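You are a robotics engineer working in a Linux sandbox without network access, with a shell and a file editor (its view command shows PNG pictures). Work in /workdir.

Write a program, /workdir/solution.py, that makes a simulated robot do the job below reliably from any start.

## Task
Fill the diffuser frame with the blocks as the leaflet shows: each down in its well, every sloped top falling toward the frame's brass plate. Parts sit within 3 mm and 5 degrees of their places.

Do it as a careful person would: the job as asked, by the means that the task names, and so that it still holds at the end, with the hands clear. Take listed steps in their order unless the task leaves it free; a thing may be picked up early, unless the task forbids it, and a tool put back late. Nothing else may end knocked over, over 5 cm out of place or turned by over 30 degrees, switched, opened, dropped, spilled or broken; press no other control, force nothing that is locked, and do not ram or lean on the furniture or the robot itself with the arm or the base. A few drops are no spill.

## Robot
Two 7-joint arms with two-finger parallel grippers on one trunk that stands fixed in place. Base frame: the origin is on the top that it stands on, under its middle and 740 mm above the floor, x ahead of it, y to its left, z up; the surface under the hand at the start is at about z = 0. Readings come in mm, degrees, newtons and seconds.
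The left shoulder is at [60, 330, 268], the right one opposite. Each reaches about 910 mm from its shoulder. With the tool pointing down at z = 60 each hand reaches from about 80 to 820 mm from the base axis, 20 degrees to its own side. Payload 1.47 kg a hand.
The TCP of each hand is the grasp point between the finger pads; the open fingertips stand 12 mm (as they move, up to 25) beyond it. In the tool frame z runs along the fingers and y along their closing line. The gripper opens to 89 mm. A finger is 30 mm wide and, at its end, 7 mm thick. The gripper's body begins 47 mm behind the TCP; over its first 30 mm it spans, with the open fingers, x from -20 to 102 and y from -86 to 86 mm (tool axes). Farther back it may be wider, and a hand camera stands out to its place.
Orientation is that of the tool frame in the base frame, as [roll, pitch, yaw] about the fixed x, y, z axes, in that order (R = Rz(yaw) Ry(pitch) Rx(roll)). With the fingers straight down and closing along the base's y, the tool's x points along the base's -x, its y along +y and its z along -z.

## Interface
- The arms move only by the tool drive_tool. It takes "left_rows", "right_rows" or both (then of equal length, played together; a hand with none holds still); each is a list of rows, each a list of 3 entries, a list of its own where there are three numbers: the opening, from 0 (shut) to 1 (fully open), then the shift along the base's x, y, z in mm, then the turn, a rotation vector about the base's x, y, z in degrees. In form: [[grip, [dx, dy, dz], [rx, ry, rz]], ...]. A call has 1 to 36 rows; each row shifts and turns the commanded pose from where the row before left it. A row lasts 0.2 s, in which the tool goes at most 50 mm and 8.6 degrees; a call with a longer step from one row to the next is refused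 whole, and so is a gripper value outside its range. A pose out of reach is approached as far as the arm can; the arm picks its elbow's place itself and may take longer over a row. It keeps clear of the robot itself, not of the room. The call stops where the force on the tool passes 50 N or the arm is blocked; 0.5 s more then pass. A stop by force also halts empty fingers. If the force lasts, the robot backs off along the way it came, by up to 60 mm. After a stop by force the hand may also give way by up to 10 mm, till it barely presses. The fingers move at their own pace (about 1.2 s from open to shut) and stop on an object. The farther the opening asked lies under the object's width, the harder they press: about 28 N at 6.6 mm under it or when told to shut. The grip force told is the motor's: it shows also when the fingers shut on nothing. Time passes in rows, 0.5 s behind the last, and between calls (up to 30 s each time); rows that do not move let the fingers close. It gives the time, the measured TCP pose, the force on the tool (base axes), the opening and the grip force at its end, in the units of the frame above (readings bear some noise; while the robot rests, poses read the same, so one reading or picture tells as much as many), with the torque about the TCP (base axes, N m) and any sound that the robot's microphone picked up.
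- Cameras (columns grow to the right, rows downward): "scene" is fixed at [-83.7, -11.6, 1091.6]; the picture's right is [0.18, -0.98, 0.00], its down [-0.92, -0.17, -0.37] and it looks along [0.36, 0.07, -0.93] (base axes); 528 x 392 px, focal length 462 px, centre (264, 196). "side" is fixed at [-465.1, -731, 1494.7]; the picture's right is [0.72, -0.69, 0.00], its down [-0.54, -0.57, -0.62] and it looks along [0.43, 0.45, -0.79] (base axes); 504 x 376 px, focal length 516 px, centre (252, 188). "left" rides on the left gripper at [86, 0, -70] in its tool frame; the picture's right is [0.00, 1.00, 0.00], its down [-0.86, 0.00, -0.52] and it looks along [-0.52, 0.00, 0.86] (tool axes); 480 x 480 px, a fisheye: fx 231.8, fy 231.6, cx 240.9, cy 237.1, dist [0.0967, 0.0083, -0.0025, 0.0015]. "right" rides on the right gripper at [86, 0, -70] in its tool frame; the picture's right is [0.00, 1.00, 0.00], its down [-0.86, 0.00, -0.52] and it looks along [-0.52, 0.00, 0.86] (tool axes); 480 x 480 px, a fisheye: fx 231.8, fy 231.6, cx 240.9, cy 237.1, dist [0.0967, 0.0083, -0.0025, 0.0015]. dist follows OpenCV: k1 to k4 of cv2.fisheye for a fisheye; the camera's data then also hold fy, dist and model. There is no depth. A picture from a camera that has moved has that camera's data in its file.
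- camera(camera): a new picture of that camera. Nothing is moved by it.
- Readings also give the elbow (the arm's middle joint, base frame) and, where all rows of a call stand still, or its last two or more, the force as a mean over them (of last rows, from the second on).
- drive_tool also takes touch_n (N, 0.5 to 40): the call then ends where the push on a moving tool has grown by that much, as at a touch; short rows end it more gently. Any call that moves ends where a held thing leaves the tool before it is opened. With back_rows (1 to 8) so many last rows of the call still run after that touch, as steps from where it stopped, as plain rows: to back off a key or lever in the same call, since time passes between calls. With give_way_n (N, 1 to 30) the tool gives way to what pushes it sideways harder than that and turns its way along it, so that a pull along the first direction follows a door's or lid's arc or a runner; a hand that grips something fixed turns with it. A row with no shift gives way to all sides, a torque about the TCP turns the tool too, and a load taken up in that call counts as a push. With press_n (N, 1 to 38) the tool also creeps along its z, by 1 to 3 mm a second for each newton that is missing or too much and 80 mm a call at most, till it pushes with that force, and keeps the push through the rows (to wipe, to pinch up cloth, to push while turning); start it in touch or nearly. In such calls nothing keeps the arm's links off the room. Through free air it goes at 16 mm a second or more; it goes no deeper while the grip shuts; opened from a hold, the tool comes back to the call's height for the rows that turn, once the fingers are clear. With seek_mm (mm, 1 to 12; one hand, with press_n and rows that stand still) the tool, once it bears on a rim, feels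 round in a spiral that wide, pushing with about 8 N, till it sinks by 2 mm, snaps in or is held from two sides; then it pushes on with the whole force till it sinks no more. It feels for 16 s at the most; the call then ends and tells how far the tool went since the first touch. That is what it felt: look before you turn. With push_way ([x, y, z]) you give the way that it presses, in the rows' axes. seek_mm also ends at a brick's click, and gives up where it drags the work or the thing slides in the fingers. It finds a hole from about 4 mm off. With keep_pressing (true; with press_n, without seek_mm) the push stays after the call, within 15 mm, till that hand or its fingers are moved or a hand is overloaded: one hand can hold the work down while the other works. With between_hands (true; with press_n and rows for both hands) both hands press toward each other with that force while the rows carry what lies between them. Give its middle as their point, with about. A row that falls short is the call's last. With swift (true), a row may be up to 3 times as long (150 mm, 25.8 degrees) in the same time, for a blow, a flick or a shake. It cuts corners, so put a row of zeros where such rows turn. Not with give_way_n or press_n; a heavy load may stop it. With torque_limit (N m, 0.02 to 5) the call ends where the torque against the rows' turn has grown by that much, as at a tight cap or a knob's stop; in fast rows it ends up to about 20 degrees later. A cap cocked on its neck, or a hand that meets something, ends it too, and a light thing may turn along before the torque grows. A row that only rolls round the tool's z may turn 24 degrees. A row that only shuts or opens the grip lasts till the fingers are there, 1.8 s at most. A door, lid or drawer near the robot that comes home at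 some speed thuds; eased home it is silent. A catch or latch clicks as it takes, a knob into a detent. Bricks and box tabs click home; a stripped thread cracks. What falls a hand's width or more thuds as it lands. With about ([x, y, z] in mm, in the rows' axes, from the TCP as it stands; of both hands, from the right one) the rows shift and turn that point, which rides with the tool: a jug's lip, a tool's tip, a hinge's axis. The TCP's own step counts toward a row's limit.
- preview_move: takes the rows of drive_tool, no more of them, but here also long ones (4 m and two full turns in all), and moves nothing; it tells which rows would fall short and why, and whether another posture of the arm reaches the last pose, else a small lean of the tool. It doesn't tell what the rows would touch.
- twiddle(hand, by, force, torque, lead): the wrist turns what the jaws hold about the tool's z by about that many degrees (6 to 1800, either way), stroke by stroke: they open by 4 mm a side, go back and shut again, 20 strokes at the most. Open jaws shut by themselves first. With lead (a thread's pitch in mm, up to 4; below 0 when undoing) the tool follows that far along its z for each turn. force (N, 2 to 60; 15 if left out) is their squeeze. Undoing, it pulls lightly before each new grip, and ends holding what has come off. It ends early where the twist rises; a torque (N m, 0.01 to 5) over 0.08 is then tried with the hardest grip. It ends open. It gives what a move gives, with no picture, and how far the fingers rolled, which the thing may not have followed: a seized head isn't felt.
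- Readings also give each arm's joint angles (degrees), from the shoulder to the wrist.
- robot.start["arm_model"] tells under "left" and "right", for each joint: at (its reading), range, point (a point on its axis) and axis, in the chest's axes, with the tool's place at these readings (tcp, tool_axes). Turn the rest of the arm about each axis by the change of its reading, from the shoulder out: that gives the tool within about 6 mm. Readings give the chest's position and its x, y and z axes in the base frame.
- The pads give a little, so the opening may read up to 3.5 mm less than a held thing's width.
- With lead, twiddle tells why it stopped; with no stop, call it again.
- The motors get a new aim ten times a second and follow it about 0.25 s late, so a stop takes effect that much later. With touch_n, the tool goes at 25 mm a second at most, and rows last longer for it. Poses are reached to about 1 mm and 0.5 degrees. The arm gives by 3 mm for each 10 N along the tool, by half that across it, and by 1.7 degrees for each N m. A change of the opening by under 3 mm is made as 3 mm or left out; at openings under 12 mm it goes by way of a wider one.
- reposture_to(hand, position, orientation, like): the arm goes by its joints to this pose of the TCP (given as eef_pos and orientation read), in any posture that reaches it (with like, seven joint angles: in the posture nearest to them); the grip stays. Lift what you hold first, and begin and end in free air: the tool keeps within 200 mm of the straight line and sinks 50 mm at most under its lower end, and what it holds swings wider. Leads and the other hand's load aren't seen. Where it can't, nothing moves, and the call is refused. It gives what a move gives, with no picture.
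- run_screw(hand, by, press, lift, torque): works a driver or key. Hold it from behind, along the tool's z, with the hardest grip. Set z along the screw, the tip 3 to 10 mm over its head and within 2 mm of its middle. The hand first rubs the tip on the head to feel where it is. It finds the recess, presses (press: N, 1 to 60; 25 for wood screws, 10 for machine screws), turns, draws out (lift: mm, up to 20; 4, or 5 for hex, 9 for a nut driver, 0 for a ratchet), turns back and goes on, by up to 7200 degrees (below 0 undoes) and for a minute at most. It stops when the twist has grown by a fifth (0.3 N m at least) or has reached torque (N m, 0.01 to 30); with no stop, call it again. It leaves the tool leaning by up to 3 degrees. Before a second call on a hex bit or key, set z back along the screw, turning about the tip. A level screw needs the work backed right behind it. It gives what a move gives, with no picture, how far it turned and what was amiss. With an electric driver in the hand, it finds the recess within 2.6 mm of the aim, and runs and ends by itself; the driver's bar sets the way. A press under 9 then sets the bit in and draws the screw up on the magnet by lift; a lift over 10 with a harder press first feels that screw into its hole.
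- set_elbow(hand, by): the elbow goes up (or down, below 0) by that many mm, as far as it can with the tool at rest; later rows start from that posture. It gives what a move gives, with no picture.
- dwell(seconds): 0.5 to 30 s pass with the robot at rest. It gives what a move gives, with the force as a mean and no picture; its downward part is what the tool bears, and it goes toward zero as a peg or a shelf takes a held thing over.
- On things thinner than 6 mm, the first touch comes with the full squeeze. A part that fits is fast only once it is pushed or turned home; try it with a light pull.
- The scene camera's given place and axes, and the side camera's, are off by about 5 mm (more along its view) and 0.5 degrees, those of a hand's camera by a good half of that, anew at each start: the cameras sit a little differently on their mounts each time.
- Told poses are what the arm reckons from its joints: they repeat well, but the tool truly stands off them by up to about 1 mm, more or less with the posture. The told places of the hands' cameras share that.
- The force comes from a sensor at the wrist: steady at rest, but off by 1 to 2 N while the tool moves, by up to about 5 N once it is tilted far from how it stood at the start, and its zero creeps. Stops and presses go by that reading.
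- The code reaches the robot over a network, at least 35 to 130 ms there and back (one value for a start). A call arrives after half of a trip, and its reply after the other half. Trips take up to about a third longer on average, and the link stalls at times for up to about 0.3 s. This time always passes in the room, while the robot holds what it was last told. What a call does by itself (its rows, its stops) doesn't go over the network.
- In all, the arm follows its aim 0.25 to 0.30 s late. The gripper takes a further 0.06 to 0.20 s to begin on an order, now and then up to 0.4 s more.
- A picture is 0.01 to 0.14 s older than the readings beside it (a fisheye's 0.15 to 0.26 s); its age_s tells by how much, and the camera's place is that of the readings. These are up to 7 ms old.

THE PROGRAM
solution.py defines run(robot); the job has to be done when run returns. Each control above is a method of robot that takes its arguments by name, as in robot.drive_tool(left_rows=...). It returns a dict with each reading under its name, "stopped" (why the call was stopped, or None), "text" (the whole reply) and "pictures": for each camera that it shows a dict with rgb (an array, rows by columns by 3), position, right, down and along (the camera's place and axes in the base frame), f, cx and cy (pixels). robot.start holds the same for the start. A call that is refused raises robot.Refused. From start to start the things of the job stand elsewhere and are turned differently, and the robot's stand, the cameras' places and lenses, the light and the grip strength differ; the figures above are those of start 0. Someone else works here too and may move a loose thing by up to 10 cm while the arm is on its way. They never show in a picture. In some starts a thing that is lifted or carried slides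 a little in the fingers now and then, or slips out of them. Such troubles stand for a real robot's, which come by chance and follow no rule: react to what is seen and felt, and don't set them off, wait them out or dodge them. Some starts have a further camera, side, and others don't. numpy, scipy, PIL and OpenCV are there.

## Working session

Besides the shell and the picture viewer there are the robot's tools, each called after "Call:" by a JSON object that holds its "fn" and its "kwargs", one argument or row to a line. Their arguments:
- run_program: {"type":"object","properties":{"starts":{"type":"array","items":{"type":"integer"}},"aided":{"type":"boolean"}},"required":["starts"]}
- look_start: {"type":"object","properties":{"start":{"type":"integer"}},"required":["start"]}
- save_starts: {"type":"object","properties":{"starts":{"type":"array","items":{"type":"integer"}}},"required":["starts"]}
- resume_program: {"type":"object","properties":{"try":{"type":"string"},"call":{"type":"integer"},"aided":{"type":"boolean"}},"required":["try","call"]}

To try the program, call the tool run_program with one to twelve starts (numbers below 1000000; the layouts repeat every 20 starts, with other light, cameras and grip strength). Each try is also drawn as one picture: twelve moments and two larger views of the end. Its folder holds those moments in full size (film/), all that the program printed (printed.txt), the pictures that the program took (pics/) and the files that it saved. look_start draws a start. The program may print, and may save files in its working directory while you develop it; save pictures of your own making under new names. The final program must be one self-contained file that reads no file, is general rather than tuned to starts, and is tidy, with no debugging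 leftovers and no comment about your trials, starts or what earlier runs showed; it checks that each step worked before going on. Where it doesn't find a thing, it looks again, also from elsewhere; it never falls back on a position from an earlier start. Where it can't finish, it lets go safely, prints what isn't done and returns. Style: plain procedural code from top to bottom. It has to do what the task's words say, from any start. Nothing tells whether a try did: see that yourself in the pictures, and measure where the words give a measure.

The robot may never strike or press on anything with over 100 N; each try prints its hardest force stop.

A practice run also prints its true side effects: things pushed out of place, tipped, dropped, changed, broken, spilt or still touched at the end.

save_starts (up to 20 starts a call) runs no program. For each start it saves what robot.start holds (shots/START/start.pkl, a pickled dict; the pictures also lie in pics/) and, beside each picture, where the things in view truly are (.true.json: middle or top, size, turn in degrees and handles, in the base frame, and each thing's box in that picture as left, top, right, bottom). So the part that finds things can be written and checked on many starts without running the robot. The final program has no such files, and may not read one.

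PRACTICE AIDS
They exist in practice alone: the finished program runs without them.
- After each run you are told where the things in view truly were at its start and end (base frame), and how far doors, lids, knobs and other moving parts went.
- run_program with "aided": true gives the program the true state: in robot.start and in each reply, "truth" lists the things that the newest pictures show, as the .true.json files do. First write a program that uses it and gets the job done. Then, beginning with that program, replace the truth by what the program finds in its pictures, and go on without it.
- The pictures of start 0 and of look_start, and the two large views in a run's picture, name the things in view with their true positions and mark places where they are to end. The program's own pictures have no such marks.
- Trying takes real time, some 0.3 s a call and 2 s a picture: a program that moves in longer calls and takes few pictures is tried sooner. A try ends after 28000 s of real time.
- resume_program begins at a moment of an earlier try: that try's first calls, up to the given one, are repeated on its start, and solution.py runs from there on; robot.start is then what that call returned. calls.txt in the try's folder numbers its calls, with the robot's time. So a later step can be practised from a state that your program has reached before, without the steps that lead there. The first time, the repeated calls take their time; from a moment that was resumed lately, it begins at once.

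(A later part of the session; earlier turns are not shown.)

```bash
cd /workdir; cat src/p1_geom.py src/p2_motion.py
```

```text
# ---------------------------------------------------------------- poses

def pose(position=(0, 0, 0), turn=(0, 0, 0)):
    """A pose, or a stack of them, from positions and rotation vectors in radians."""
    position, turn = np.broadcast_arrays(np.asarray(position, float), np.asarray(turn, float))
    result = np.tile(np.eye(4), position.shape[:-1] + (1, 1))
    matrices = Rotation.from_rotvec(turn.reshape(-1, 3).copy()).as_matrix()
    result[..., :3, :3] = matrices.reshape(position.shape[:-1] + (3, 3))
    result[..., :3, 3] = position
    return result


def turned(axis, degrees):
    return pose(turn=np.radians(np.multiply.outer(degrees, np.eye(3)["xyz".index(axis)])))


def raised(poses, by):
    return pose(np.multiply.outer(by, [0, 0, 1.0])) @ poses


def carry(poses, points):
    """Points (..., n, 3), given in the poses' own frames, in the outer frame."""
    return points @ np.swapaxes(poses[..., :3, :3], -1, -2) + poses[..., None, :3, 3]


def turn_between(start, end):
    """The rotation vector, in base axes, that turns one pose like the other."""
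    matrices = end[..., :3, :3] @ np.swapaxes(start[..., :3, :3], -1, -2)
    return Rotation.from_matrix(matrices.reshape(-1, 3, 3)).as_rotvec().reshape(matrices.shape[:-1])


def between(start, end, part):
    result = pose(turn=part * turn_between(start, end)) @ start
    result[..., :3, 3] = (1 - part) * start[..., :3, 3] + part * end[..., :3, 3]
    return result


def length(vectors):
    return np.linalg.norm(vectors, axis=-1)


def tilt(poses):
    """How far the poses' z is from upright, in degrees."""
    return np.degrees(np.arccos(np.clip(poses[..., 2, 2], -1, 1)))


def pointing_down(position, yaw, lean=0.0):
    """A tool pose; its camera stands out toward the yaw, and a lean tips the fingers that way."""
    return pose(position) @ turned("z", yaw) @ turned("y", -np.asarray(lean)) @ turned("x", 180)


# ---------------------------------------------------------------- shapes

# A solid is convex, with six faces. Corner k has bits (x, y, z) = (4, 2, 1); face 2a + s lies
# on side s of axis a.
CORNER_BITS = np.array(list(itertools.product((0, 1), repeat=3)))
FACE_CORNERS = np.array([np.flatnonzero(CORNER_BITS[:, axis] == side)
                         for axis in range(3) for side in (0, 1)])


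def box_corners(low, high):
    return np.where(CORNER_BITS, high, low).astype(float)


def block_corners(colour):
    corners = box_corners((-HALF, -HALF, 0), (HALF, HALF, HEIGHT[colour]))
    corners[:, 2] += CORNER_BITS[:, 2] * SLOPE * corners[:, 1]
    return corners


def solid(corners):
    faces = corners[FACE_CORNERS]
    normals = np.cross(faces[:, 1] - faces[:, 0], faces[:, 2] - faces[:, 0])
    normals *= (np.sign(np.sum(normals * (faces[:, 0] - corners.mean(0)), 1)) / length(normals))[:, None]
    return {"corners": corners, "normals": normals, "offsets": np.sum(normals * faces[:, 0], 1)}


def block_solid(block):
    return solid(carry(block["pose"], block_corners(block["colour"])))


def frame_solid(frame):
    return solid(carry(frame, box_corners(FRAME_SIZE * (-0.5, -0.5, 0), FRAME_SIZE * (0.5, 0.5, 1))))


MAT_CORNERS = box_corners(MAT_SIZE * (-0.5, -0.5, -1), MAT_SIZE * (0.5, 0.5, 0))


def mat_solid():
    return solid(carry(world["mat"], MAT_CORNERS))


def leaflet_solid():
    """Until the leaflet is found, the whole strip behind the mat counts as taken."""
    margin = np.array([8, 8, 5] if "leaflet" in world else [150, 25, 5])
    corners = box_corners(LEAFLET_SIZE * (-0.5, 0, 0) - margin, LEAFLET_SIZE * (0.5, 1, 1) + margin)
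    corners[[1, 5], 1] += LEAFLET_SIZE[2] / np.tan(np.radians(LEAFLET_LEAN))
    return solid(carry(world.get("leaflet", behind_mat()), corners))


def behind_mat():
    return world["mat"] @ pose((MAT_SIZE[0] / 2, 0, -MAT_SIZE[2])) @ turned("z", -90)


def furniture_solid(low, high):
    return solid(carry(raised(world["mat"], -MAT_SIZE[2]), box_corners(low, high)))


def distance_to(shape, points):
    """Distance of points from a solid; below zero inside it."""
    beyond = points @ shape["normals"].T - shape["offsets"]
    return length(np.maximum(beyond, 0)) + np.minimum(beyond.max(-1), 0)


def beads(start, end, radius, spacing):
    """Spheres (x, y, z, radius) in a row."""
    count = int(np.ceil(length(np.subtract(end, start)) / spacing)) + 1
    return np.c_[np.linspace(start, end, count), np.full(count, float(radius))]


def block_spheres(colour):
    spheres = []
    for x, y in itertools.product((-15, 0, 15), repeat=2):
        spheres.append(beads((x, y, 5), (x, y, HEIGHT[colour] + SLOPE * y - 5), 6, 16))
    return np.vstack(spheres)


def sphere_gaps(spheres, others):
    """For each set in a stack of spheres, its least distance from the other spheres."""
    a, b = spheres[..., :3], others[..., :3]
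    squares = (np.sum(a * a, -1)[..., :, None] + np.sum(b * b, -1)[..., None, :]
               - 2 * a @ np.swapaxes(b, -1, -2))
    gaps = np.sqrt(np.maximum(squares, 0)) - spheres[..., :, None, 3] - others[..., None, :, 3]
    return gaps.min((-1, -2))


def solid_gaps(spheres, shapes, within=40.0):
    """For each set in a stack of spheres, its least distance from the solids, up to a bound."""
    gaps = np.full(spheres.shape[:-1], within)
    low = spheres[..., :3] - spheres[..., 3:] - within
    high = spheres[..., :3] + spheres[..., 3:] + within
    for shape in shapes:
        near = (low[..., 2] < shape["corners"][:, 2].max()) & (high[..., 2] > shape["corners"][:, 2].min())
        for axis in (0, 1):
            near &= low[..., axis] < shape["corners"][:, axis].max()
            near &= high[..., axis] > shape["corners"][:, axis].min()
        close = spheres[near]
        gaps[near] = np.minimum(gaps[near], distance_to(shape, close[:, :3]) - close[:, 3])
    return gaps.min(-1)


def carry_spheres(poses, spheres):
    centres = carry(poses, spheres[:, :3])
    return np.concatenate([centres, np.broadcast_to(spheres[:, 3:], centres.shape[:-1] + (1,))], -1)


# ---------------------------------------------------------------- the robot's body

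# The right arm's links with all joints at zero, about its foot: (link, from, to, radius).
# The left arm is its mirror image.
LINK_CAPSULES = (
    (0, (0, 0, 25), (0, 0, 155), 47), (0, (-70, 0, 38), (-70, 0, 38), 26),
    (1, (0, 0, 185), (0, 0, 268), 47), (1, (0, -8, 268), (0, 62, 268), 49),
    (2, (0, 70, 268), (0, 70, 385), 47), (2, (0, 40, 385), (0, 0, 385), 47),
    (2, (0, 0, 410), (0, 0, 480), 44),
    (3, (8, 5, 495), (35, 20, 545), 44), (3, (52, -50, 561), (52, 30, 561), 44),
    (4, (52, -58, 561), (-25, -50, 640), 43), (4, (-25, -25, 645), (-25, 0, 645), 44),
    (4, (-25, 0, 670), (-25, 0, 745), 44),
    (5, (-25, -20, 775), (-25, -58, 860), 33), (5, (-25, -50, 903), (-25, 20, 903), 40),
    (6, (-45, 22, 900), (-101, 10, 890), 40), (6, (-101, 0, 915), (-101, 0, 990), 42))
POST = np.vstack([beads((0, 0, 20), (0, 0, 50), 52, 30), beads((-85, 0, 88), (45, 0, 88), 32, 25),
                  beads((-12, 0, 110), (-180, 0, 800), 26, 30)])
PALM = np.vstack([beads((0, -34, -68), (0, 34, -68), 22, 14), beads((0, -24, -92), (0, 24, -92), 30, 24),
                  beads((0, -12, -125), (0, 12, -125), 38, 24), [[-32, 0, -125, 22]],
                  [[88, 0, -74, 19], [70, 0, -92, 11], [55, 0, -106, 11]]])


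def swing(opening):
    """The angle at which the fingers' links stand out."""
    return np.arcsin((opening / 2 - 9) / 55)


def fingertip(opening):
    """How far the fingertips stand beyond the TCP: they swing forward as they shut."""
    return 55 * np.cos(swing(opening)) - 30


def finger_spheres(opening):
    tip, inner, bend = fingertip(opening), opening / 2, swing(opening) + np.radians(30)
    finger = [beads((x, inner + 3.5, tip - 3), (x, inner + 3.5, tip - 36), 4, 7) for x in (-12, -4, 4, 12)]
    for x in (-6, 6):
        finger.append([[x, inner + 6, tip - 20, 5], [x, inner + 8, tip - 30, 6], [x, inner + 11, tip - 39, 8],
                       [x, inner + 14, tip - 47, 11], [x, inner + 26, tip - 62, 12]])
        finger.append([[x / 2, 35 + reach * np.sin(bend), reach * np.cos(bend) - 91, radius]
                       for reach, radius in ((24, 11), (46, 8))])
    finger = np.vstack(finger)
    return np.vstack([finger, finger * (1, -1, 1, 1)])


def set_up_arm(robot, hand):
    model = robot.start["arm_model"][hand]
    chest = np.array(robot.start["chest position"])
    axes = np.array(model["axis"])
    tool = pose(np.array(model["tcp"]) + chest, Rotation.from_matrix(np.transpose(model["tool_axes"])).as_rotvec())
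    arms[hand] = arm = {"points": np.array(model["point"]) + chest, "axes": axes / length(axes)[:, None],
                        "tool": tool, "limits": np.radians(model["range"]).T, "load": None,
                        "side": 1.0 if hand == "right" else -1.0, "opening": FULL_OPENING,
                        "rest": posture(hand)}
    _, tool, points, axes = forward(hand, -np.radians([model["at"]]))
    arm.update(tool=tool[0], points=points[0], axes=axes[0], foot=points[0, 0] * (1, 1, 0))
    links = [[] for _ in range(7)]
    for link, start, end, radius in LINK_CAPSULES:
        links[link].append(beads(start, end, radius, 30))
    around = np.radians(np.arange(0, 360, 20))
    links[0].append(np.c_[53 * np.cos(around), 53 * np.sin(around), 0 * around + 4, 0 * around + 12])
    arm["links"] = [np.vstack(link) * (1, arm["side"], 1, 1) + np.append(arm["foot"], 0) for link in links]


def forward(hand, q):
    """For a stack of postures: the links' displacements, the tool pose, the joints' points and axes."""
    arm = arms[hand]
    link = np.tile(np.eye(4), (len(q), 1, 1))
    links, points, axes = [link], [], []
    for point, axis, angle in zip(arm["points"], arm["axes"], q.T):
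        points.append(link[:, :3, :3] @ point + link[:, :3, 3])
        axes.append(link[:, :3, :3] @ axis)
        cross = np.cross(np.eye(3), axis)
        turn = np.sin(angle)[:, None, None] * cross + (1 - np.cos(angle))[:, None, None] * (cross @ cross)
        step = np.tile(np.eye(4), (len(q), 1, 1))
        step[:, :3, :3] += turn
        step[:, :3, 3] = -turn @ point
        link = link @ step
        links.append(link)
    return links, link @ arm["tool"], np.stack(points, 1), np.stack(axes, 1)


def solve(hand, goals, q, rounds, fixed=None):
    """Postures near q that put the tool at the goals, and whether they do so within the joints' ranges."""
    for _ in range(rounds):
        _, tool, points, axes = forward(hand, q)
        error = np.concatenate([(goals[:, :3, 3] - tool[:, :3, 3]) / 300, turn_between(tool, goals)], 1)
        jacobian = np.concatenate([np.cross(axes, tool[:, None, :3, 3] - points) / 300, axes], 2)
        if fixed is not None:
            jacobian[:, fixed] = 0
        square = np.swapaxes(jacobian, 1, 2) @ jacobian + 1e-3 * np.eye(6)
        step = (jacobian @ np.linalg.solve(square, error[..., None]))[..., 0]
        q = q + step / np.maximum(1, np.abs(step).max(1, keepdims=True) / 0.5)
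    if fixed is not None:
        q = (q + np.pi) % (2 * np.pi) - np.pi
        q[:, 3] %= 2 * np.pi
    low, high = arms[hand]["limits"]
    spare = np.radians([6, 6, 6, 2, 6, 6, 6])
    wrist_bent = q[:, 5] > np.radians(12)
    return q, (length(error) < 0.004) & wrist_bent & np.all((q > low + spare) & (q < high - spare), 1)


def postures(hand, goals, swivels=(0, -25, 25, -55, 55)):
    """Elbow-up postures for the goals, one for each swivel of the upper arm: (q, which goal)."""
    which = np.repeat(np.arange(len(goals)), len(swivels))
    goals, swivel = goals[which], np.radians(np.tile(swivels, len(goals)))
    wrist = goals[:, :3, 3] - 220 * goals[:, :3, 2] - arms[hand]["foot"]
    q = np.tile(np.radians([0, -15, 0, 130, 0, 65, 0]), (len(goals), 1))
    q[:, 0] = arms[hand]["side"] * np.arctan2(wrist[:, 1], wrist[:, 0]) - swivel
    q[:, 2] = swivel
    _, tool, _, axes = forward(hand, q)
    q[:, 6] = np.sum(turn_between(tool, goals) * axes[:, 6], 1)
    q, good = solve(hand, goals, q, 16, fixed=2)
    return q[good], which[good]


def follow(hand, q, start, end):
    """The postures (steps, n, 7) along straight tool moves, and whether the arm can make them."""
    steps = 1 + int(max(length(end[:, :3, 3] - start[:, :3, 3]).max() / 20,
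                        length(turn_between(start, end)).max() / 0.12))
    path, good = [q], np.ones(len(q), bool)
    for part in np.arange(1, steps + 1) / steps:
        q, reached = solve(hand, between(start, end, part), q, 4)
        good &= reached & (np.abs(q - path[-1]).max(1) < 0.35)
        path.append(q)
    return np.array(path[1:]), good


def hand_spheres(opening, load=None):
    """The gripper, and the block that it holds, in the tool frame."""
    parts = [PALM + (0, 0, 0, 2), finger_spheres(opening)]
    if load:
        parts.append(carry_spheres(load["grip"], block_spheres(load["colour"])))
    return np.vstack(parts)


def body_spheres(hand, q, opening, load=None):
    """For a stack of postures, the spheres of links 0 to 6 and of the hand."""
    links, tool, _, _ = forward(hand, q)
    parts = [carry_spheres(link, spheres) for link, spheres in zip(links, arms[hand]["links"])]
    return parts + [carry_spheres(tool, hand_spheres(opening, load))]


def other(hand):
    return HANDS[1 - HANDS.index(hand)]


def posture(hand):
    return np.radians(now[hand + "_joint angles"])


def tool_pose(hand):
    turn = Rotation.from_euler("xyz", now[hand + "_orientation"], degrees=True)
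    return pose(now[hand + "_eef_pos"], turn.as_rotvec())


def arm_spheres(hand, q):
    return np.concatenate(body_spheres(hand, q[None], arms[hand]["opening"]), 1)[0]


# ---------------------------------------------------------------- keeping clear

def obstacles(without=None, travelling=False):
    """The solids that a hand has to keep clear of."""
    floor = furniture_solid((-1500, -1500, -500), (1500, 1500, (TRAVEL_Z - 10) * travelling))
    shapes = [furniture_solid(*box) for box in WALLS] + [leaflet_solid(), floor]
    if travelling:
        return shapes
    shapes += [mat_solid(), frame_solid(world["frame"])]
    return shapes + [block_solid(block) for block in world["blocks"] if block is not without]


def clearance(hand, q, opening, shapes, load=None):
    """For a stack of postures, the room to spare with the other arm at rest; below zero is too little."""
    strangers = np.vstack([POST, arm_spheres(other(hand), arms[other(hand)]["rest"])])
    spare = []
    for first in range(0, len(q), 100):
        parts = body_spheres(hand, q[first:first + 100], opening, load)
        trunk, moving = np.concatenate(parts[:3], 1), np.concatenate(parts[1:], 1)
        low, high = moving[..., :3].min((0, 1)) - 160, moving[..., :3].max((0, 1)) + 160
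        near = np.all((strangers[:, :3] > low) & (strangers[:, :3] < high), 1)
        near[0] = True
        spare.append(np.min([
            solid_gaps(np.concatenate(parts[2:7], 1), shapes) - 14,
            solid_gaps(parts[7], shapes) - 1,
            sphere_gaps(moving, strangers[near]) - 16,
            sphere_gaps(np.concatenate(parts[5:], 1), trunk) - 12,
            sphere_gaps(parts[7], np.concatenate(parts[3:6], 1)) - 10], 0))
    return np.concatenate(spare) if spare else np.zeros(0)


def joint_line(start, end):
    return np.linspace(start, end, 2 + int(length((end - start) * (1, 1, 1, 1, 0.7, 0.7, 0.4)) / 0.045))


def find_route(hand, goal, seed):
    """Postures to pass on the way to the goal, with straight moves of the joints between them."""
    start, arm = posture(hand), arms[hand]
    shapes = obstacles(travelling=True)

    def spare(q):
        return clearance(hand, q, arm["opening"], shapes, arm["load"])

    needed = min(3.0, spare(np.array([start, goal])).min() - 2)
    if spare(joint_line(start, goal)).min() > needed:
        return [goal]
    random = np.random.default_rng(seed)
    part = random.uniform(0, 1, (400, 1))
    nodes = start + part * (goal - start)
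    nodes += random.uniform(0, 1, (400, 1)) * (np.radians([0, -30, 0, 125, 0, 85, 0]) - nodes) * (0, 1, 1, 1, 1, 1, 0)
    nodes += random.normal(0, 1, (400, 7)) * random.uniform(0.05, 0.45, (400, 1))
    nodes = np.clip(nodes, arm["limits"][0] + 0.1, arm["limits"][1] - 0.1)
    nodes = np.vstack([start, goal, nodes[spare(nodes) > 12][:120]])
    costs = length((nodes[:, None] - nodes) * (1, 1, 1, 1, 0.6, 0.6, 0.4)) ** 1.15 + 0.4
    costs[0, 1] = costs[1, 0] = np.inf
    checked = set()
    for _ in range(200):
        total, before = shortest_path(costs, indices=1, return_predecessors=True)
        if not np.isfinite(total[0]):
            break
        route = [0]
        while route[-1] != 1:
            route.append(before[route[-1]])
        for a, b in zip(route, route[1:]):
            if (a, b) not in checked and spare(joint_line(nodes[a], nodes[b])).min() <= needed:
                costs[a, b] = costs[b, a] = np.inf
                break
            checked.add((a, b))
        else:
            return list(nodes[route[1:]])
    return None


# ---------------------------------------------------------------- moving

def read(reply):
    now.update({name: value for name, value in reply.items() if name != "pictures"})
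    return reply


def grip_value(hand):
    return 0.0 if arms[hand]["load"] else arms[hand]["opening"] / FULL_OPENING


def rows_to(hand, goal, step):
    start = tool_pose(hand)
    shift, turn = goal[:3, 3] - start[:3, 3], np.degrees(turn_between(start, goal))
    count = int(np.ceil(max(length(shift) / step, length(turn) / 6, 1)))
    return [[grip_value(hand), list(shift / count), list(turn / count)]] * count


def drive(robot, hand, goal, step=35.0, **options):
    """Moves the tool straight to the goal. Returns why it stopped short, or None."""
    rows = rows_to(hand, goal, step)
    for first in range(0, len(rows), 36):
        stopped = read(robot.drive_tool(**{hand + "_rows": rows[first:first + 36]}, **options))["stopped"]
        if stopped:
            return stopped
    return None


def set_fingers(robot, hand, opening):
    rows = [[opening / FULL_OPENING, [0, 0, 0], [0, 0, 0]]] * 2
    read(robot.drive_tool(**{hand + "_rows": rows}))
    arms[hand]["opening"] = opening or 2 * HALF


def rise(robot, hand):
    """Takes the hand and its load straight up to travelling height."""
    tool = tool_pose(hand)
    spheres = carry_spheres(tool, hand_spheres(arms[hand]["opening"], arms[hand]["load"]))
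    short = TRAVEL_Z + 4 - (spheres[:, 2] - spheres[:, 3]).min()
    stopped = short > 8 and drive(robot, hand, raised(tool, short), step=20)
    if stopped:
        raise Trouble(f"the {hand} hand stopped on its way up: {stopped}")


def short_hops(hand, start, end):
    """Splits a move of the joints, so that in each hop the tool stays near the straight line."""
    places = forward(hand, np.linspace(start, end, 11))[1][:, :3, 3]
    bow = length(places - np.linspace(places[0], places[-1], 11)).max()
    sag = min(places[0, 2], places[-1, 2]) - places[:, 2].min()
    if bow < 110 and sag < 30:
        return [end]
    return short_hops(hand, start, (start + end) / 2) + short_hops(hand, (start + end) / 2, end)


def travel(robot, hand, goal):
    """Takes the arm to a posture through free air. Only one arm is away from its rest at a time."""
    if np.abs(posture(other(hand)) - arms[other(hand)]["rest"]).max() > 0.05:
        park(robot, other(hand))
    rise(robot, hand)
    for seed in range(4):
        try:
            for node in find_route(hand, goal, seed) or ():
                for hop in short_hops(hand, posture(hand), node):
                    tool = forward(hand, hop[None])[1][0]
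                    angles = Rotation.from_matrix(tool[:3, :3]).as_euler("xyz", degrees=True)
                    reply = read(robot.reposture_to(hand=hand, position=list(tool[:3, 3]),
                                                    orientation=list(angles), like=list(np.degrees(hop))))
                    if reply["stopped"]:
                        raise Trouble(f"the {hand} arm stopped on its way: {reply['stopped']}")
        except robot.Refused:
            continue
        if np.abs(posture(hand) - goal).max() < 0.35 and \
                length(tool_pose(hand)[:3, 3] - forward(hand, goal[None])[1][0, :3, 3]) < 5:
            return
    raise Trouble(f"no way found for the {hand} arm")


def travel_to(robot, hand, goals):
    """Takes the tool to the first of these poses that the arm can get to."""
    arm = arms[hand]
    q, which = postures(hand, np.reshape(goals, (-1, 4, 4)))
    spare = clearance(hand, q, arm["opening"], obstacles(travelling=True), arm["load"])
    cost = 3 * which + np.abs(q[:, 2]) - np.minimum(spare, 20) / 10
    usable = [index for index in np.argsort(cost) if spare[index] > 3]
    if not usable:
        raise Trouble(f"the {hand} arm can't take up that pose")
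    travel(robot, hand, q[usable[0]])


def around_foot(hand, azimuth, radius, height, lean=0.0):
    """A pose that looks back at the arm's own foot; the azimuth counts toward the robot's middle."""
    yaw = arms[hand]["side"] * np.asarray(azimuth, float)
    return pose(arms[hand]["foot"]) @ turned("z", yaw) @ pointing_down((radius, 0, height), 0, lean)


def park(robot, hand):
    """Takes an arm out of the way, to where it then rests."""
    try:
        travel_to(robot, hand, around_foot(hand, [-15, 0, 10], 230, 340))
    finally:
        arms[hand]["rest"] = posture(hand)
```

```bash
cd /workdir; cat src/p3_views.py
```

```text
# ---------------------------------------------------------------- pictures

LENS_REACH, PALM_EDGE = 1.17, 0.58      # where a hand camera's picture ends, in focal lengths


def eye(view):
    """The camera's pose, corrected by what has been learned about its mount."""
    return view["told"] @ mounts.get(view["camera"], np.eye(4))


def project(view, points):
    camera = eye(view)
    local = (points - camera[:3, 3]) @ camera[:3, :3]
    radius = np.hypot(local[..., 0], local[..., 1]) + 1e-9
    angle = np.minimum(np.arctan2(radius, local[..., 2]), 1.45)
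    if view["dist"] is None:
        bent = np.tan(angle)
    else:
        bent = angle * np.polyval(np.append(view["dist"][::-1], 1), angle * angle)
    return view["centre"] + view["focal"] * local[..., :2] * (bent / radius)[..., None]


def sample(image, pixels):
    """The image's values at the pixels; zero outside it."""
    shape = pixels.shape[:-1]
    count = int(np.prod(shape))
    where = np.zeros((count // 1024 + 1, 1024, 2), np.float32)
    where.reshape(-1, 2)[:count] = pixels.reshape(-1, 2)
    values = cv2.remap(image, where, None, cv2.INTER_LINEAR)
    return values.reshape((-1,) + image.shape[2:])[:count].reshape(shape + image.shape[2:])


def robot_depth(view):
    """For each pixel, how far away it meets the robot; zero where the lens shows nothing."""
    camera = eye(view)
    spheres = np.vstack([POST] + [arm_spheres(hand, posture(hand)) for hand in HANDS])
    rays = spheres[:, :3] - camera[:3, 3]
    distance = length(rays)
    ahead = (distance > spheres[:, 3] + 25) & (rays @ camera[:3, 2] > 0.2 * distance - spheres[:, 3])
    order = np.flatnonzero(ahead)[np.argsort(-distance[ahead])]
    rays, distance = rays[order] / distance[order, None], distance[order]
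    spread = np.tan(np.arcsin((spheres[order, 3] + distance / 100) / distance))
    first = np.cross(rays, camera[:3, 0] + 0.01)
    first /= length(first)[:, None]
    around = np.radians(np.arange(0, 360, 30))[:, None, None]
    rims = rays + spread[:, None] * (np.cos(around) * first + np.sin(around) * np.cross(rays, first))
    depth = np.full(view["image"].shape[:2], 5000, np.float32)
    for outline, far in zip(project(view, camera[:3, 3] + rims).swapaxes(0, 1), distance):
        cv2.fillConvexPoly(depth, np.int32(np.round(outline)), far)
    if view["dist"] is not None:
        aside = (np.moveaxis(np.indices(depth.shape)[::-1], 0, -1) - view["centre"]) / view["focal"]
        depth[(length(aside) > LENS_REACH) | (aside[..., 1] > PALM_EDGE)] = 0
    depth[[0, 1, -2, -1]] = depth[:, [0, 1, -2, -1]] = 0
    return depth


def in_sight(view, points, shapes=()):
    """Which points are in the picture, and hidden neither by the robot nor by the solids."""
    origin = eye(view)[:3, 3]
    rays = points - origin
    seen = sample(view["depth"], np.round(project(view, points))) > length(rays)
    for shape in shapes:
        rate = rays[seen] @ shape["normals"].T + 1e-9
        part = (shape["offsets"] + 0.7 - shape["normals"] @ origin) / rate
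        enters, leaves = np.where(rate < 0, part, 0).max(-1), np.where(rate > 0, part, 9).min(-1)
        seen[seen] = (enters > leaves) | (enters > 1 - 3.5 / length(rays[seen]))
    return seen


def grid(*axes):
    return np.stack(np.meshgrid(*axes, indexing="ij"), -1)


def balance(view):
    """Takes the colour of the grey mat as the camera's neutral."""
    points = carry(world["mat"], grid(np.arange(-140, 141, 10), np.arange(-400, 401, 10), [0]).reshape(-1, 3))
    values = sample(view["image"], project(view, points[in_sight(view, points)])) + 1
    values = values[np.abs(np.diff(np.log(values / NEUTRAL))).max(1) < 0.13]
    if len(values) > 60:
        neutrals[view["camera"]] = np.median(values, 0)


def tint(view, values):
    """How much redder, yellower and lighter than the mat these colours are, as logarithms."""
    logs = np.log((values / neutrals.get(view["camera"], NEUTRAL) + 0.08) / 1.08).astype(np.float32)
    return logs[..., 0] - logs[..., 1], logs[..., 1] - logs[..., 2], logs[..., 1]


def evidence(view):
    """Per kind of surface, a map from -1 (surely not that) to 1 (surely that)."""
    red, yellow, light = tint(view, view["image"])
    warm = red + yellow
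    margins = {
        "white": [np.maximum((yellow - 0.065) / 0.03, (light - 0.4) / 0.1), (0.27 - yellow) / 0.04,
                  (0.035 - red + yellow) / 0.03, (light + 0.55) / 0.15],
        "yellow": [(yellow - 0.62) / 0.1, (0.22 + 0.3 * yellow - red) / 0.05],
        "red": [(red - 0.25 * yellow - 0.5) / 0.12],
        "blue": [(-0.13 - warm) / 0.08],
        "mat": [(0.17 - np.abs(warm)) / 0.06, (0.5 - light) / 0.1, (light + 0.8) / 0.2],
        "frame": [(red - 0.1) / 0.04, np.maximum(red - yellow + 0.02, -0.1 - 0.5 * light) / 0.05]}
    return {name: np.clip(np.min(parts, 0), -1, 1) for name, parts in margins.items()}


def make_view(camera, picture):
    told = pose(picture["position"])
    told[:3, :3] = Rotation.from_matrix(np.transpose([picture[k] for k in ("right", "down", "along")])).as_matrix()
    fisheye = picture.get("model") == "fisheye"
    view = {"camera": camera, "told": told, "dist": np.array(picture["dist"]) if fisheye else None,
            "focal": np.array([picture["f"], picture.get("fy", picture["f"])]),
            "centre": np.array([picture["cx"], picture["cy"]]),
            "image": cv2.GaussianBlur(picture["rgb"].astype(np.float32), (0, 0), 0.7)}
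    view["depth"] = robot_depth(view)
    if "mat" in world:
        balance(view)
    view["evidence"] = evidence(view)
    return view


def look(robot, camera):
    """A picture, taken once the arm has come to rest."""
    read(robot.dwell(seconds=0.5))
    return make_view(camera, read(robot.camera(camera=camera))["pictures"][camera])


# ---------------------------------------------------------------- fitting a body's edges to pictures

OFFSETS = np.arange(-9, 9.1, 0.5)       # pixels searched across an edge, from inside to outside


def edge_model(corners, spacing):
    """Points on a solid's edges, with the edges' directions and the normals of the faces that meet there."""
    normals = solid(corners)["normals"]
    points, directions, faces = [], [], []
    for axis in range(3):
        for start in np.flatnonzero(CORNER_BITS[:, axis] == 0):
            run = corners[start + (4, 2, 1)[axis]] - corners[start]
            count = int(length(run) / spacing)
            points += list(corners[start] + np.outer(np.linspace(0.5, count - 0.5, count) / count, run))
            directions += [run / length(run)] * count
            faces += [normals[[2 * k + CORNER_BITS[start, k] for k in range(3) if k != axis]]] * count
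    return {"points": np.array(points), "directions": np.array(directions), "faces": np.array(faces),
            "ridge": np.zeros(len(points), bool), "middle": corners.mean(0)}


def block_model(colour):
    """The edges are bevelled, so they show a little inside the block's full size."""
    return edge_model(block_corners(colour) + np.where(CORNER_BITS, (-0.1, -0.1, -0.9), (0.1, 0.1, 0.4)), 4.0)


def frame_model():
    """The rim's outer edges, and the ridges of the dividers, which stand higher than the rim."""
    model = edge_model(box_corners((-126.6, -81.5, 0), (126.6, 81.5, 23.3)), 5.0)
    for axis, (lines, wells) in enumerate(((ROWS, COLUMNS), (COLUMNS, ROWS))):
        along = np.add.outer(np.arange(wells) - (wells - 1) / 2, np.linspace(-0.33, 0.33, 6)).ravel()
        places = PITCH * grid(along, np.arange(lines + 1) - lines / 2).reshape(-1, 2)[:, ::1 - 2 * axis]
        count = len(places)
        ridges = {"points": np.c_[places, np.full(count, 26.9)], "ridge": np.ones(count, bool),
                  "directions": np.tile(np.eye(3)[axis], (count, 1)), "faces": np.tile([0, 0, 1], (count, 2, 1))}
        model.update({name: np.concatenate([model[name], part]) for name, part in ridges.items()})
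    return model


MODELS = {colour: block_model(colour) for colour in COLOURS}
MODELS.update(frame=frame_model(), mat=edge_model(MAT_CORNERS, 15.0))


def find_edges(view, kind, at, shapes):
    """Looks across each visible edge point of a body for steps in the picture. Returns the points,
    how many pixels a shift of theirs moves the edge, and the steps' offsets and strengths."""
    model, origin = MODELS[kind], eye(view)[:3, 3]
    points = carry(at, model["points"])
    toward = (origin - points) / length(origin - points)[:, None]
    facing = np.einsum("nfk,nk->nf", model["faces"] @ at[:3, :3].T, toward)
    outline = facing.min(1) < 0
    use = (facing.max(1) > 0.06) & (outline | (facing.min(1) > 0.12))
    use[use] = in_sight(view, points[use], shapes)
    if use.sum() < 4:
        return None
    points, outline = points[use], outline[use]
    pixels = project(view, points)
    rates = project(view, points[:, None] + np.eye(3)) - pixels[:, None]
    along = np.einsum("nk,nkp->np", model["directions"][use] @ at[:3, :3].T, rates)
    along /= length(along)[:, None] + 1e-9
    across = along[:, ::-1] * (1, -1)
    across *= np.sign(np.sum(across * (pixels - project(view, carry(at, model["middle"][None]))), 1))[:, None]
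    lines = pixels[:, None] + OFFSETS[:, None] * across[:, None]
    colours = np.mean([sample(view["image"], lines + aside * along[:, None]) for aside in (-1.3, 0, 1.3)], 0)
    light = colours.mean(-1)
    bright = np.maximum(-8 * ndimage.gaussian_filter1d(light, 1.8, order=2), 0)
    steps = np.where(model["ridge"][use, None], bright[:, 1:-1], length(colours[:, 2:] - colours[:, :-2]))
    steps /= light[:, 1:-1] + 25
    before, middle, after = steps[:, :-2], steps[:, 1:-1], steps[:, 2:]
    peak = (middle > before) & (middle >= after)
    offsets = OFFSETS[2:-2] + 0.25 * peak * (after - before) / np.maximum(2 * middle - before - after, 1e-6)
    strengths = peak * middle ** 2 / (middle ** 2 + 0.06 ** 2)
    # A true edge has the body's colour on its inner side; on its outer side only where it is a crease.
    own = (1 + sample(view["evidence"][kind], lines)) / 2
    inner, outer = own[:, np.maximum(np.arange(-2, len(OFFSETS) - 6), 0)], np.roll(own, -4, 1)[:, 2:-2]
    strengths *= (0.15 + 0.85 * inner) * np.where(outline[:, None], 1 - 0.6 * outer, 0.3 + 0.7 * outer)
    return points, np.einsum("nkp,np->nk", rates, across), offsets, strengths


def agreement(offsets, strengths, shifts, width):
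    return strengths * np.exp(-0.5 * ((offsets - shifts[:, None]) / width) ** 2)


def best_change(jacobian, offsets, strengths, drift, spread, widths):
    """The change of the unknowns that lays the edges on the steps, against a prior of that spread."""
    change = np.zeros(jacobian.shape[1])
    for width in widths:
        weights = agreement(offsets, strengths, jacobian @ change, width)
        total = weights.sum(1) + 1e-9
        trust = total / (total + 0.25) / (0.5 + width) ** 2
        change = np.linalg.solve((jacobian.T * trust) @ jacobian + np.diag(spread ** -2.0),
                                 jacobian.T @ (trust * (weights * offsets).sum(1) / total) - drift / spread ** 2)
    return change


def twist_rates(points, pulls, about):
    """Pixels of edge shift per mm along, and per degree about, the axes of a pose."""
    turning = np.radians(np.cross(points - about[:3, 3], pulls))
    return np.hstack([pulls @ about[:3, :3], turning @ about[:3, :3]])


def twisted(change):
    return pose(change[:3], np.radians(change[3:]))


WIDTHS = ((4, 4, 3, 3, 2.2, 2.2), (3, 2.2, 1.6, 1.6, 1.2, 1.2), (1.2, 0.9, 0.7, 0.7))


def fit(kind, start, views, spread, shapes=(), axes=None):
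    """Moves a body from a first guess onto its edges in the views. The spread tells how far it may be
    off along and about the axes. Returns its pose, the mean agreement and the number of points seen."""
    about = np.eye(4) if axes is None else axes.copy()
    about[:3, 3] = carry(start, MODELS[kind]["middle"][None])[0]
    at, drift = start, np.zeros(6)
    for widths in WIDTHS:
        found = [edges for edges in (find_edges(view, kind, at, shapes) for view in views) if edges]
        if not found:
            return start, 0.0, 0
        points, pulls, offsets, strengths = map(np.concatenate, zip(*found))
        jacobian = twist_rates(points, pulls, about)
        change = best_change(jacobian, offsets, strengths, drift, np.array(spread, float), widths)
        drift = drift + change
        at = about @ twisted(drift) @ np.linalg.inv(about) @ start
    return at, agreement(offsets, strengths, jacobian @ change, 0.9).max(1).mean(), len(points)


def calibrate(views):
    """Learns how the hand cameras sit on their mounts, from the frame and the blocks that stand upright."""
    frame = {"colour": "frame", "pose": world["frame"]}
    bodies = [frame] + [block for block in world["blocks"] if tilt(block["pose"]) < 0.5]
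    spread = np.array([3, 3, 3, 0.4, 0.4, 0.4] * 2 + [10, 10, 0.01, 0.01, 0.01, 5] * len(bodies))
    drift = np.zeros(len(spread))
    for index, hand in enumerate(HANDS):
        mount = mounts.get(hand, np.eye(4))
        drift[6 * index:6 * index + 6] = *mount[:3, 3], *np.degrees(turn_between(np.eye(4), mount))
    for widths in WIDTHS[1:] * 2 if mounts else ((6, 6, 5, 5, 4, 4),) + WIDTHS + WIDTHS[1:]:
        rows = []
        abouts = [pose(body["pose"][:3, 3]) for body in bodies]
        for index, body in enumerate(bodies):
            shapes = [block_solid(block) for block in world["blocks"] if block is not body]
            for view in views:
                edges = find_edges(view, body["colour"], body["pose"], shapes)
                if edges:
                    points, pulls, offsets, strengths = edges
                    jacobian = np.zeros((len(points), len(bodies) + 2, 6))
                    jacobian[:, HANDS.index(view["camera"])] = -twist_rates(points, pulls, eye(view))
                    jacobian[:, index + 2] = twist_rates(points, pulls, abouts[index])
                    rows.append((jacobian.reshape(len(points), -1), offsets, strengths))
        change = best_change(*map(np.concatenate, zip(*rows)), drift, spread, widths)
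        drift += change
        for hand, part in zip(HANDS, drift.reshape(-1, 6)):
            mounts[hand] = twisted(part)
        for body, about, part in zip(bodies, abouts, change.reshape(-1, 6)[2:]):
            body["pose"] = about @ twisted(part) @ np.linalg.inv(about) @ body["pose"]
    world["frame"] = frame["pose"]
```

```bash
cd /workdir; cat src/p4_find.py
```

```text
# ---------------------------------------------------------------- finding things

CELL = 5.0                              # of the maps that are searched
RESTING = (6, 6, 0.01, 0.005, 0.005, 12)     # how far a first guess may be off, in mm and degrees
LOOSE = (6, 6, 6, 10, 10, 12)
CLOSE = (3, 3, 0.01, 0.005, 0.005, 5)


def hull(views, points, votes):
    """How well the views agree that the points lie inside a thing, from -1 to 1. The votes are one
    map per view: above zero on the thing, below zero where it can't be, zero where it may be hidden."""
    total, weight = 0.0, 1.0
    for view, vote in zip(views, votes):
        pixels = project(view, points)
        seen = sample(view["depth"], pixels) > length(points - eye(view)[:3, 3])
        value = (sample(vote, pixels).T * seen.T).T
        value = np.where(value < 0, 2.5 * value, value)
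        total, weight = total + value, weight + np.abs(value)
    return total / weight


def block_votes(view):
    own = np.dstack([view["evidence"][colour] for colour in COLOURS])
    votes = np.where((own < 0) & (own.max(-1, keepdims=True) > 0), 0, own)
    votes[view["depth"] < 4000, COLOURS.index("white")] = 0
    return votes.astype(np.float32)


def rectangle_means(chart, size, yaw):
    """For each cell of a map, the mean over a turned rectangle about it."""
    reach = int(np.hypot(*size) / 2 / CELL) + 1
    places = grid(*[CELL * np.arange(-reach, reach + 1)] * 2) @ turned("z", yaw)[:2, :2]
    kernel = np.clip((np.divide(size, 2) - np.abs(places)) / CELL + 0.5, 0, 1).prod(-1)
    return cv2.filter2D(chart.astype(np.float32), -1, kernel / kernel.sum(), borderType=cv2.BORDER_CONSTANT)


def best_rectangles(chart, places, size, yaws, count, border=0):
    """The places and yaws at which a rectangle covers most of a map, and its border least: (score, pose)."""
    scores = np.array([rectangle_means(chart, size, yaw) for yaw in yaws])
    if border:
        outer = np.add(size, 2 * border)
        wide = np.array([rectangle_means(chart, outer, yaw) for yaw in yaws])
        scores = (scores - wide) * np.prod(outer) / (np.prod(outer) - np.prod(size)) / 2
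    best = scores.max(0)
    peaks = np.argwhere(best == ndimage.maximum_filter(best, 7))
    peaks = sorted(map(tuple, peaks), key=lambda peak: -best[peak])[:count]
    return [(best[peak], pose(places[peak]) @ turned("z", yaws[scores[:, peak[0], peak[1]].argmax()]))
            for peak in peaks]


def desk_places():
    low, high = np.array(DESK)[:, :2] + world["mat"][:2, 3]
    return grid(np.arange(low[0], high[0], CELL), np.arange(low[1], high[1], CELL), [0.0])[:, :, 0]


def find_mat(views):
    """The grey mat on the wooden desk, or None."""
    places = grid(np.arange(-100, 900, CELL), np.arange(-750, 750, CELL), [MAT_SIZE[2]])[:, :, 0]
    votes = []
    for view in views:
        blocks = np.max([view["evidence"][colour] for colour in COLOURS], 0)
        votes.append(np.where(blocks > 0.5, 0, np.maximum(view["evidence"]["mat"], -0.4)).astype(np.float32))
    score, mat = best_rectangles(hull(views, places, votes), places, MAT_SIZE[:2], np.arange(-20, 21, 2), 1, 30)[0]
    return mat if score > 0.12 else None


def read_leaflet(views):
    """Finds the leaflet by its panel "from above". Returns its pose and the wells' colours, if it can."""
    cells = grid(np.arange(COLUMNS) - 2.0, np.arange(ROWS) - 1.0).reshape(-1, 2)
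    ring = np.array([(x, y) for x in (-2, -1.2, 1.2, 2) for y in (-1.6, 1.6)]
                    + [(x, y) for x in (-2.64, 2.64) for y in (-1, 0, 1)])
    paper = np.array([(x, -2.1) for x in (-2, -1, 1, 2)] + [(3.0, y) for y in (-1, 0, 1)])
    printed = PANEL_MIDDLE + PANEL_PITCH * np.vstack([cells, ring, paper])
    printed = carry(turned("x", LEAFLET_LEAN), np.c_[printed, np.zeros(len(printed))])
    pattern = np.repeat([0.3, -1, 1.3], [len(cells), len(ring), len(paper)])
    pattern = (pattern - pattern.mean()) / pattern.std()

    def match(leaflets):
        points, scores = carry(leaflets, printed), []
        for view in views:
            seen = in_sight(view, points)
            light = np.log(sample(view["image"], project(view, points)).max(-1) + 10)
            light = seen * (light - (seen * light).sum(-1, keepdims=True) / (seen.sum(-1, keepdims=True) + 1e-9))
            scores.append((seen.mean(-1) > 0.75) * (light * pattern).mean(-1) / (light.std(-1) + 0.1))
        return np.array(scores)

    leaflet = behind_mat()
    for steps in ((np.arange(-300, 301, 5), np.arange(-40, 121, 5), np.arange(-12, 13, 6)),
                  (np.arange(-6, 7, 1.5), np.arange(-15, 16, 1.5), np.arange(-6, 7, 1.5))):
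        offsets = grid(*steps).reshape(-1, 3)
        leaflets = leaflet @ pose(offsets * (1, 1, 0), np.radians(offsets * (0, 0, 1)))
        scores = match(leaflets)
        best = (np.maximum(scores, 0) ** 4).sum(0).argmax()
        leaflet = leaflets[best]
    points = carry(leaflet, printed[:len(cells)])
    inks = np.array([(0.1, 0.2), (0.4, 0.95), (0.85, 0.15), (-0.15, -0.3)])
    votes = np.zeros((len(cells), len(inks)))
    for view in itertools.compress(views, scores[:, best] > 0.55):
        tints = np.transpose(tint(view, sample(view["image"], project(view, points)))[:2])
        votes += in_sight(view, points)[:, None] * np.maximum(0.35 - length(tints[:, None] - inks), 0)
    colours = [COLOURS[vote.argmax()] if vote.any() else None for vote in votes]
    if any(colours.count(colour) != COUNT[colour] for colour in COLOURS):
        return {}
    return {"leaflet": leaflet, "plan": dict(zip(map(tuple, cells), colours))}


def fit_frame(guess, views):
    """Fits the frame, which the seated blocks partly hide. Returns the agreement, how much lighter than
    the opposite rim the plate's place shows, and the pose."""
    guess = raised(guess, MAT_SIZE[2] - guess[2, 3])
    shapes = [block_solid(dict(block, pose=guess @ np.linalg.inv(world["frame"]) @ block["pose"]))
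              for block in world["blocks"] if block["well"]]
    frame, score, _ = fit("frame", guess, views, RESTING, shapes)
    shine = []
    for side in (frame, frame @ turned("z", 180)):
        points = carry(side, grid(np.arange(-28, 29, 4), [-78, -75, -72], [24]).reshape(-1, 3))
        colours = [sample(view["image"], project(view, points[in_sight(view, points, shapes)])) for view in views]
        shine.append(np.median(np.concatenate([tint(*pair)[2] for pair in zip(views, colours)] + [[0.0]])))
    return score, shine[0] - shine[1], frame


def find_frame(views):
    """The frame, where it was last seen or else anywhere on the desk, or None."""
    if "frame" in world:
        score, _, frame = fit_frame(world["frame"], views)
        if score > 0.33:
            return frame
    places = desk_places()
    votes = []
    for view in views:
        blocks = np.max([view["evidence"][colour] for colour in COLOURS], 0)
        votes.append(np.where(blocks > 0, 0.3, view["evidence"]["frame"]).astype(np.float32))
    chart = hull(views, places + (0, 0, MAT_SIZE[2] + 18), votes)
    fits = [fit_frame(guess @ turned("z", way), views) for way in (0, 180)
            for _, guess in best_rectangles(chart, places, FRAME_SIZE[:2], np.arange(0, 180, 3), 2, 20)]
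    fits = [(score, frame) for score, shine, frame in fits if score > 0.25 and shine > 0.2]
    return max(fits, key=lambda pair: pair[0])[1] if fits else None


def inside_by(at, size, points):
    """How far points lie within a rectangle about a pose, seen from above."""
    return (size[:2] / 2 - np.abs(carry(np.linalg.inv(at), points)[..., :2])).min(-1)


def ground(point, upright):
    """The height at which a block comes to rest about a point."""
    if inside_by(world["frame"], FRAME_SIZE, point[None])[0] > 0:
        return world["frame"][2, 3] + (WELL_FLOOR if upright else FRAME_SIZE[2])
    return MAT_SIZE[2] * (inside_by(world["mat"], MAT_SIZE, point[None])[0] > 0)


def well_pose(well):
    return world["frame"] @ pose((PITCH * well[0], PITCH * well[1], WELL_FLOOR))


def middle(block):
    return carry(block["pose"], MODELS[block["colour"]]["middle"][None])[0]


def centred(colour, at):
    """The pose of a block whose middle has that pose."""
    return at @ pose((0, 0, -HEIGHT[colour] / 2))


def laid_down(colour, at):
    """The nearest pose in which the block rests on a face."""
    normals = block_solid({"colour": colour, "pose": at})["normals"]
    lowest = normals[normals[:, 2].argmin()]
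    axis = np.cross(lowest, (0, 0, -1))
    about = pose(middle({"colour": colour, "pose": at}))
    at = about @ pose(turn=axis * np.arccos(min(-lowest[2], 1)) / (length(axis) + 1e-9)) @ np.linalg.inv(about) @ at
    return raised(at, ground(about[:3, 3], tilt(at) < 1) - carry(at, block_corners(colour))[:, 2].min())


def lookalikes(colour, at):
    """The poses in which a block fills nearly the same space, with its sloped top turned otherwise."""
    ends = [turned("x", 0), turned("x", 180)]
    if colour == "white":
        ends += [turned(axis, way) for axis in "xy" for way in (90, -90)]
    centre = at @ pose((0, 0, HEIGHT[colour] / 2))
    return [centred(colour, centre @ end @ turned("z", roll)) for end in ends for roll in (0, 90, 180, 270)]


def best_fit(colour, guesses, views, spread, shapes, axes=None):
    """The best of the fits from these first guesses, as (score, pose)."""
    fits = [fit(colour, guess, views, spread, shapes, axes) for guess in guesses]
    return max(((score * count / (count + 8), at) for at, score, count in fits), key=lambda pair: pair[0])


def nearest_views(views, colour, at, shapes, count=5):
    points = carry(at, MODELS[colour]["points"][::4])
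    worth = [in_sight(view, points, shapes).mean() / length(eye(view)[:3, 3] - points.mean(0)) for view in views]
    return [views[index] for index in np.argsort(worth)[::-1][:count]]


def fit_block(colour, guess, views, shapes):
    """Tries the ways in which a block may lie where the guess is, flat or leaning. Returns (score, pose)."""
    views = nearest_views(views, colour, guess, shapes)
    rough = fit(colour, laid_down(colour, guess), views, RESTING, shapes)[0]
    flat = best_fit(colour, [laid_down(colour, at) for at in lookalikes(colour, rough)], views, RESTING, shapes)
    score, at = best_fit(colour, [guess, flat[1]], views, LOOSE, shapes)
    if score < 0.3 or (flat[0] > max(0.55, score - 0.1) and length(turn_between(flat[1], at)) < 0.06):
        return flat
    score, at = best_fit(colour, lookalikes(colour, at), views, LOOSE, shapes)
    if score - 0.08 < flat[0]:
        return flat
    level = laid_down(colour, at)
    return score - 0.08, level if length(turn_between(level, at)) < 0.04 and abs(level[2, 3] - at[2, 3]) < 5 else at


def resting_guesses(colour, levels, heights, places, count):
    standing = levels[:, :, heights < HEIGHT[colour] - 4].mean(2)
    found = best_rectangles(standing, places, (36, 36), np.arange(0, 90, 7.5), count)
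    if colour != "white":
        lying = best_rectangles(levels[:, :, heights < 36].mean(2), places, (HEIGHT[colour] - 4, 36),
                                np.arange(0, 180, 6), count)
        found += [(score, at @ turned("y", 90)) for score, at in lying]
    return [laid_down(colour, centred(colour, at)) for score, at in found if score > 0.12]


def leaning_guesses(colour, levels, heights, places, count):
    """Guesses for blocks that lean, or lie on something, about the thickest spots of the hull."""
    smooth = ndimage.gaussian_filter(levels, (10 / CELL, 10 / CELL, 1), mode="nearest")
    peaks = np.argwhere((smooth == ndimage.maximum_filter(smooth, 9)) & (smooth > 0.2))
    turns = pose(turn=Rotation.random(500, random_state=0).as_rotvec())
    inside = carry(turns, grid([-15, 15], [-15, 15], np.linspace(-1, 1, 5) * (HEIGHT[colour] / 2 - 7)).reshape(-1, 3))
    corner = np.append(places[0, 0, :2], heights[0])
    size = np.array([CELL, CELL, heights[1] - heights[0]])
    guesses = []
    for peak in sorted(map(tuple, peaks), key=lambda peak: -smooth[peak])[:count]:
        centres = np.tile(corner + size * peak, (len(turns), 1))
        for step in (16, 16, 8, 8, 4, 4, 2):
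            tries = centres + step * np.vstack([np.zeros(3), np.eye(3), -np.eye(3)])[:, None]
            cells = (tries[:, :, None] + inside - corner) / size
            scores = ndimage.map_coordinates(levels, np.moveaxis(cells, -1, 0), order=1, cval=-0.5).mean(-1)
            centres = tries[scores.argmax(0), np.arange(len(turns))]
        guesses.append([centred(colour, pose(centres[k]) @ turns[k]) for k in np.argsort(-scores.max(0))[:12]])
    return guesses


def overlaps(block):
    spheres = carry_spheres(block["pose"], block_spheres(block["colour"]))
    return solid_gaps(spheres, [leaflet_solid()] + [block_solid(known) for known in world["blocks"]]) < -6


def missing(colour):
    held = sum(bool(arm["load"]) and arm["load"]["colour"] == colour for arm in arms.values())
    return COUNT[colour] - held - sum(block["colour"] == colour for block in world["blocks"])


def scene_solids(without=None):
    return [frame_solid(world["frame"])] + [block_solid(block) for block in world["blocks"] if block is not without]


def find_blocks(views):
    """Adds to the known blocks those that are missing and show in the views."""
    places, heights = desk_places(), np.arange(4.0, 185, 10)
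    points = places[:, :, None] + np.outer(heights, (0, 0, 1))
    levels = hull(views, points, [block_votes(view) for view in views])
    for resting, needed in ((True, 0.52), (True, 0.4), (False, 0.36)):
        for shape in scene_solids() + [leaflet_solid()]:
            near = np.all((places > shape["corners"].min(0) - 9)[..., :2] & (places < shape["corners"].max(0) + 9)[..., :2], -1)
            levels[near] = np.where(distance_to(shape, points[near])[..., None] < 2, -0.1, levels[near])
        found = []
        for index, colour in enumerate(COLOURS):
            if not missing(colour):
                continue
            if resting:
                guesses = resting_guesses(colour, levels[:, :, 1:, index], heights[1:], places, missing(colour) + 2)
            else:
                groups = leaning_guesses(colour, levels[..., index], heights, places, missing(colour) + 1)
                guesses = [best_fit(colour, group, nearest_views(views, colour, group[0], scene_solids()),
                                    LOOSE, scene_solids())[1] for group in groups]
            found += [fit_block(colour, guess, views, scene_solids()) + (colour,) for guess in guesses]
        for score, at, colour in sorted(found, key=lambda entry: -entry[0]):
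            block = {"colour": colour, "pose": at, "well": None}
            if score > needed and missing(colour) and not overlaps(block):
                world["blocks"].append(block)
```

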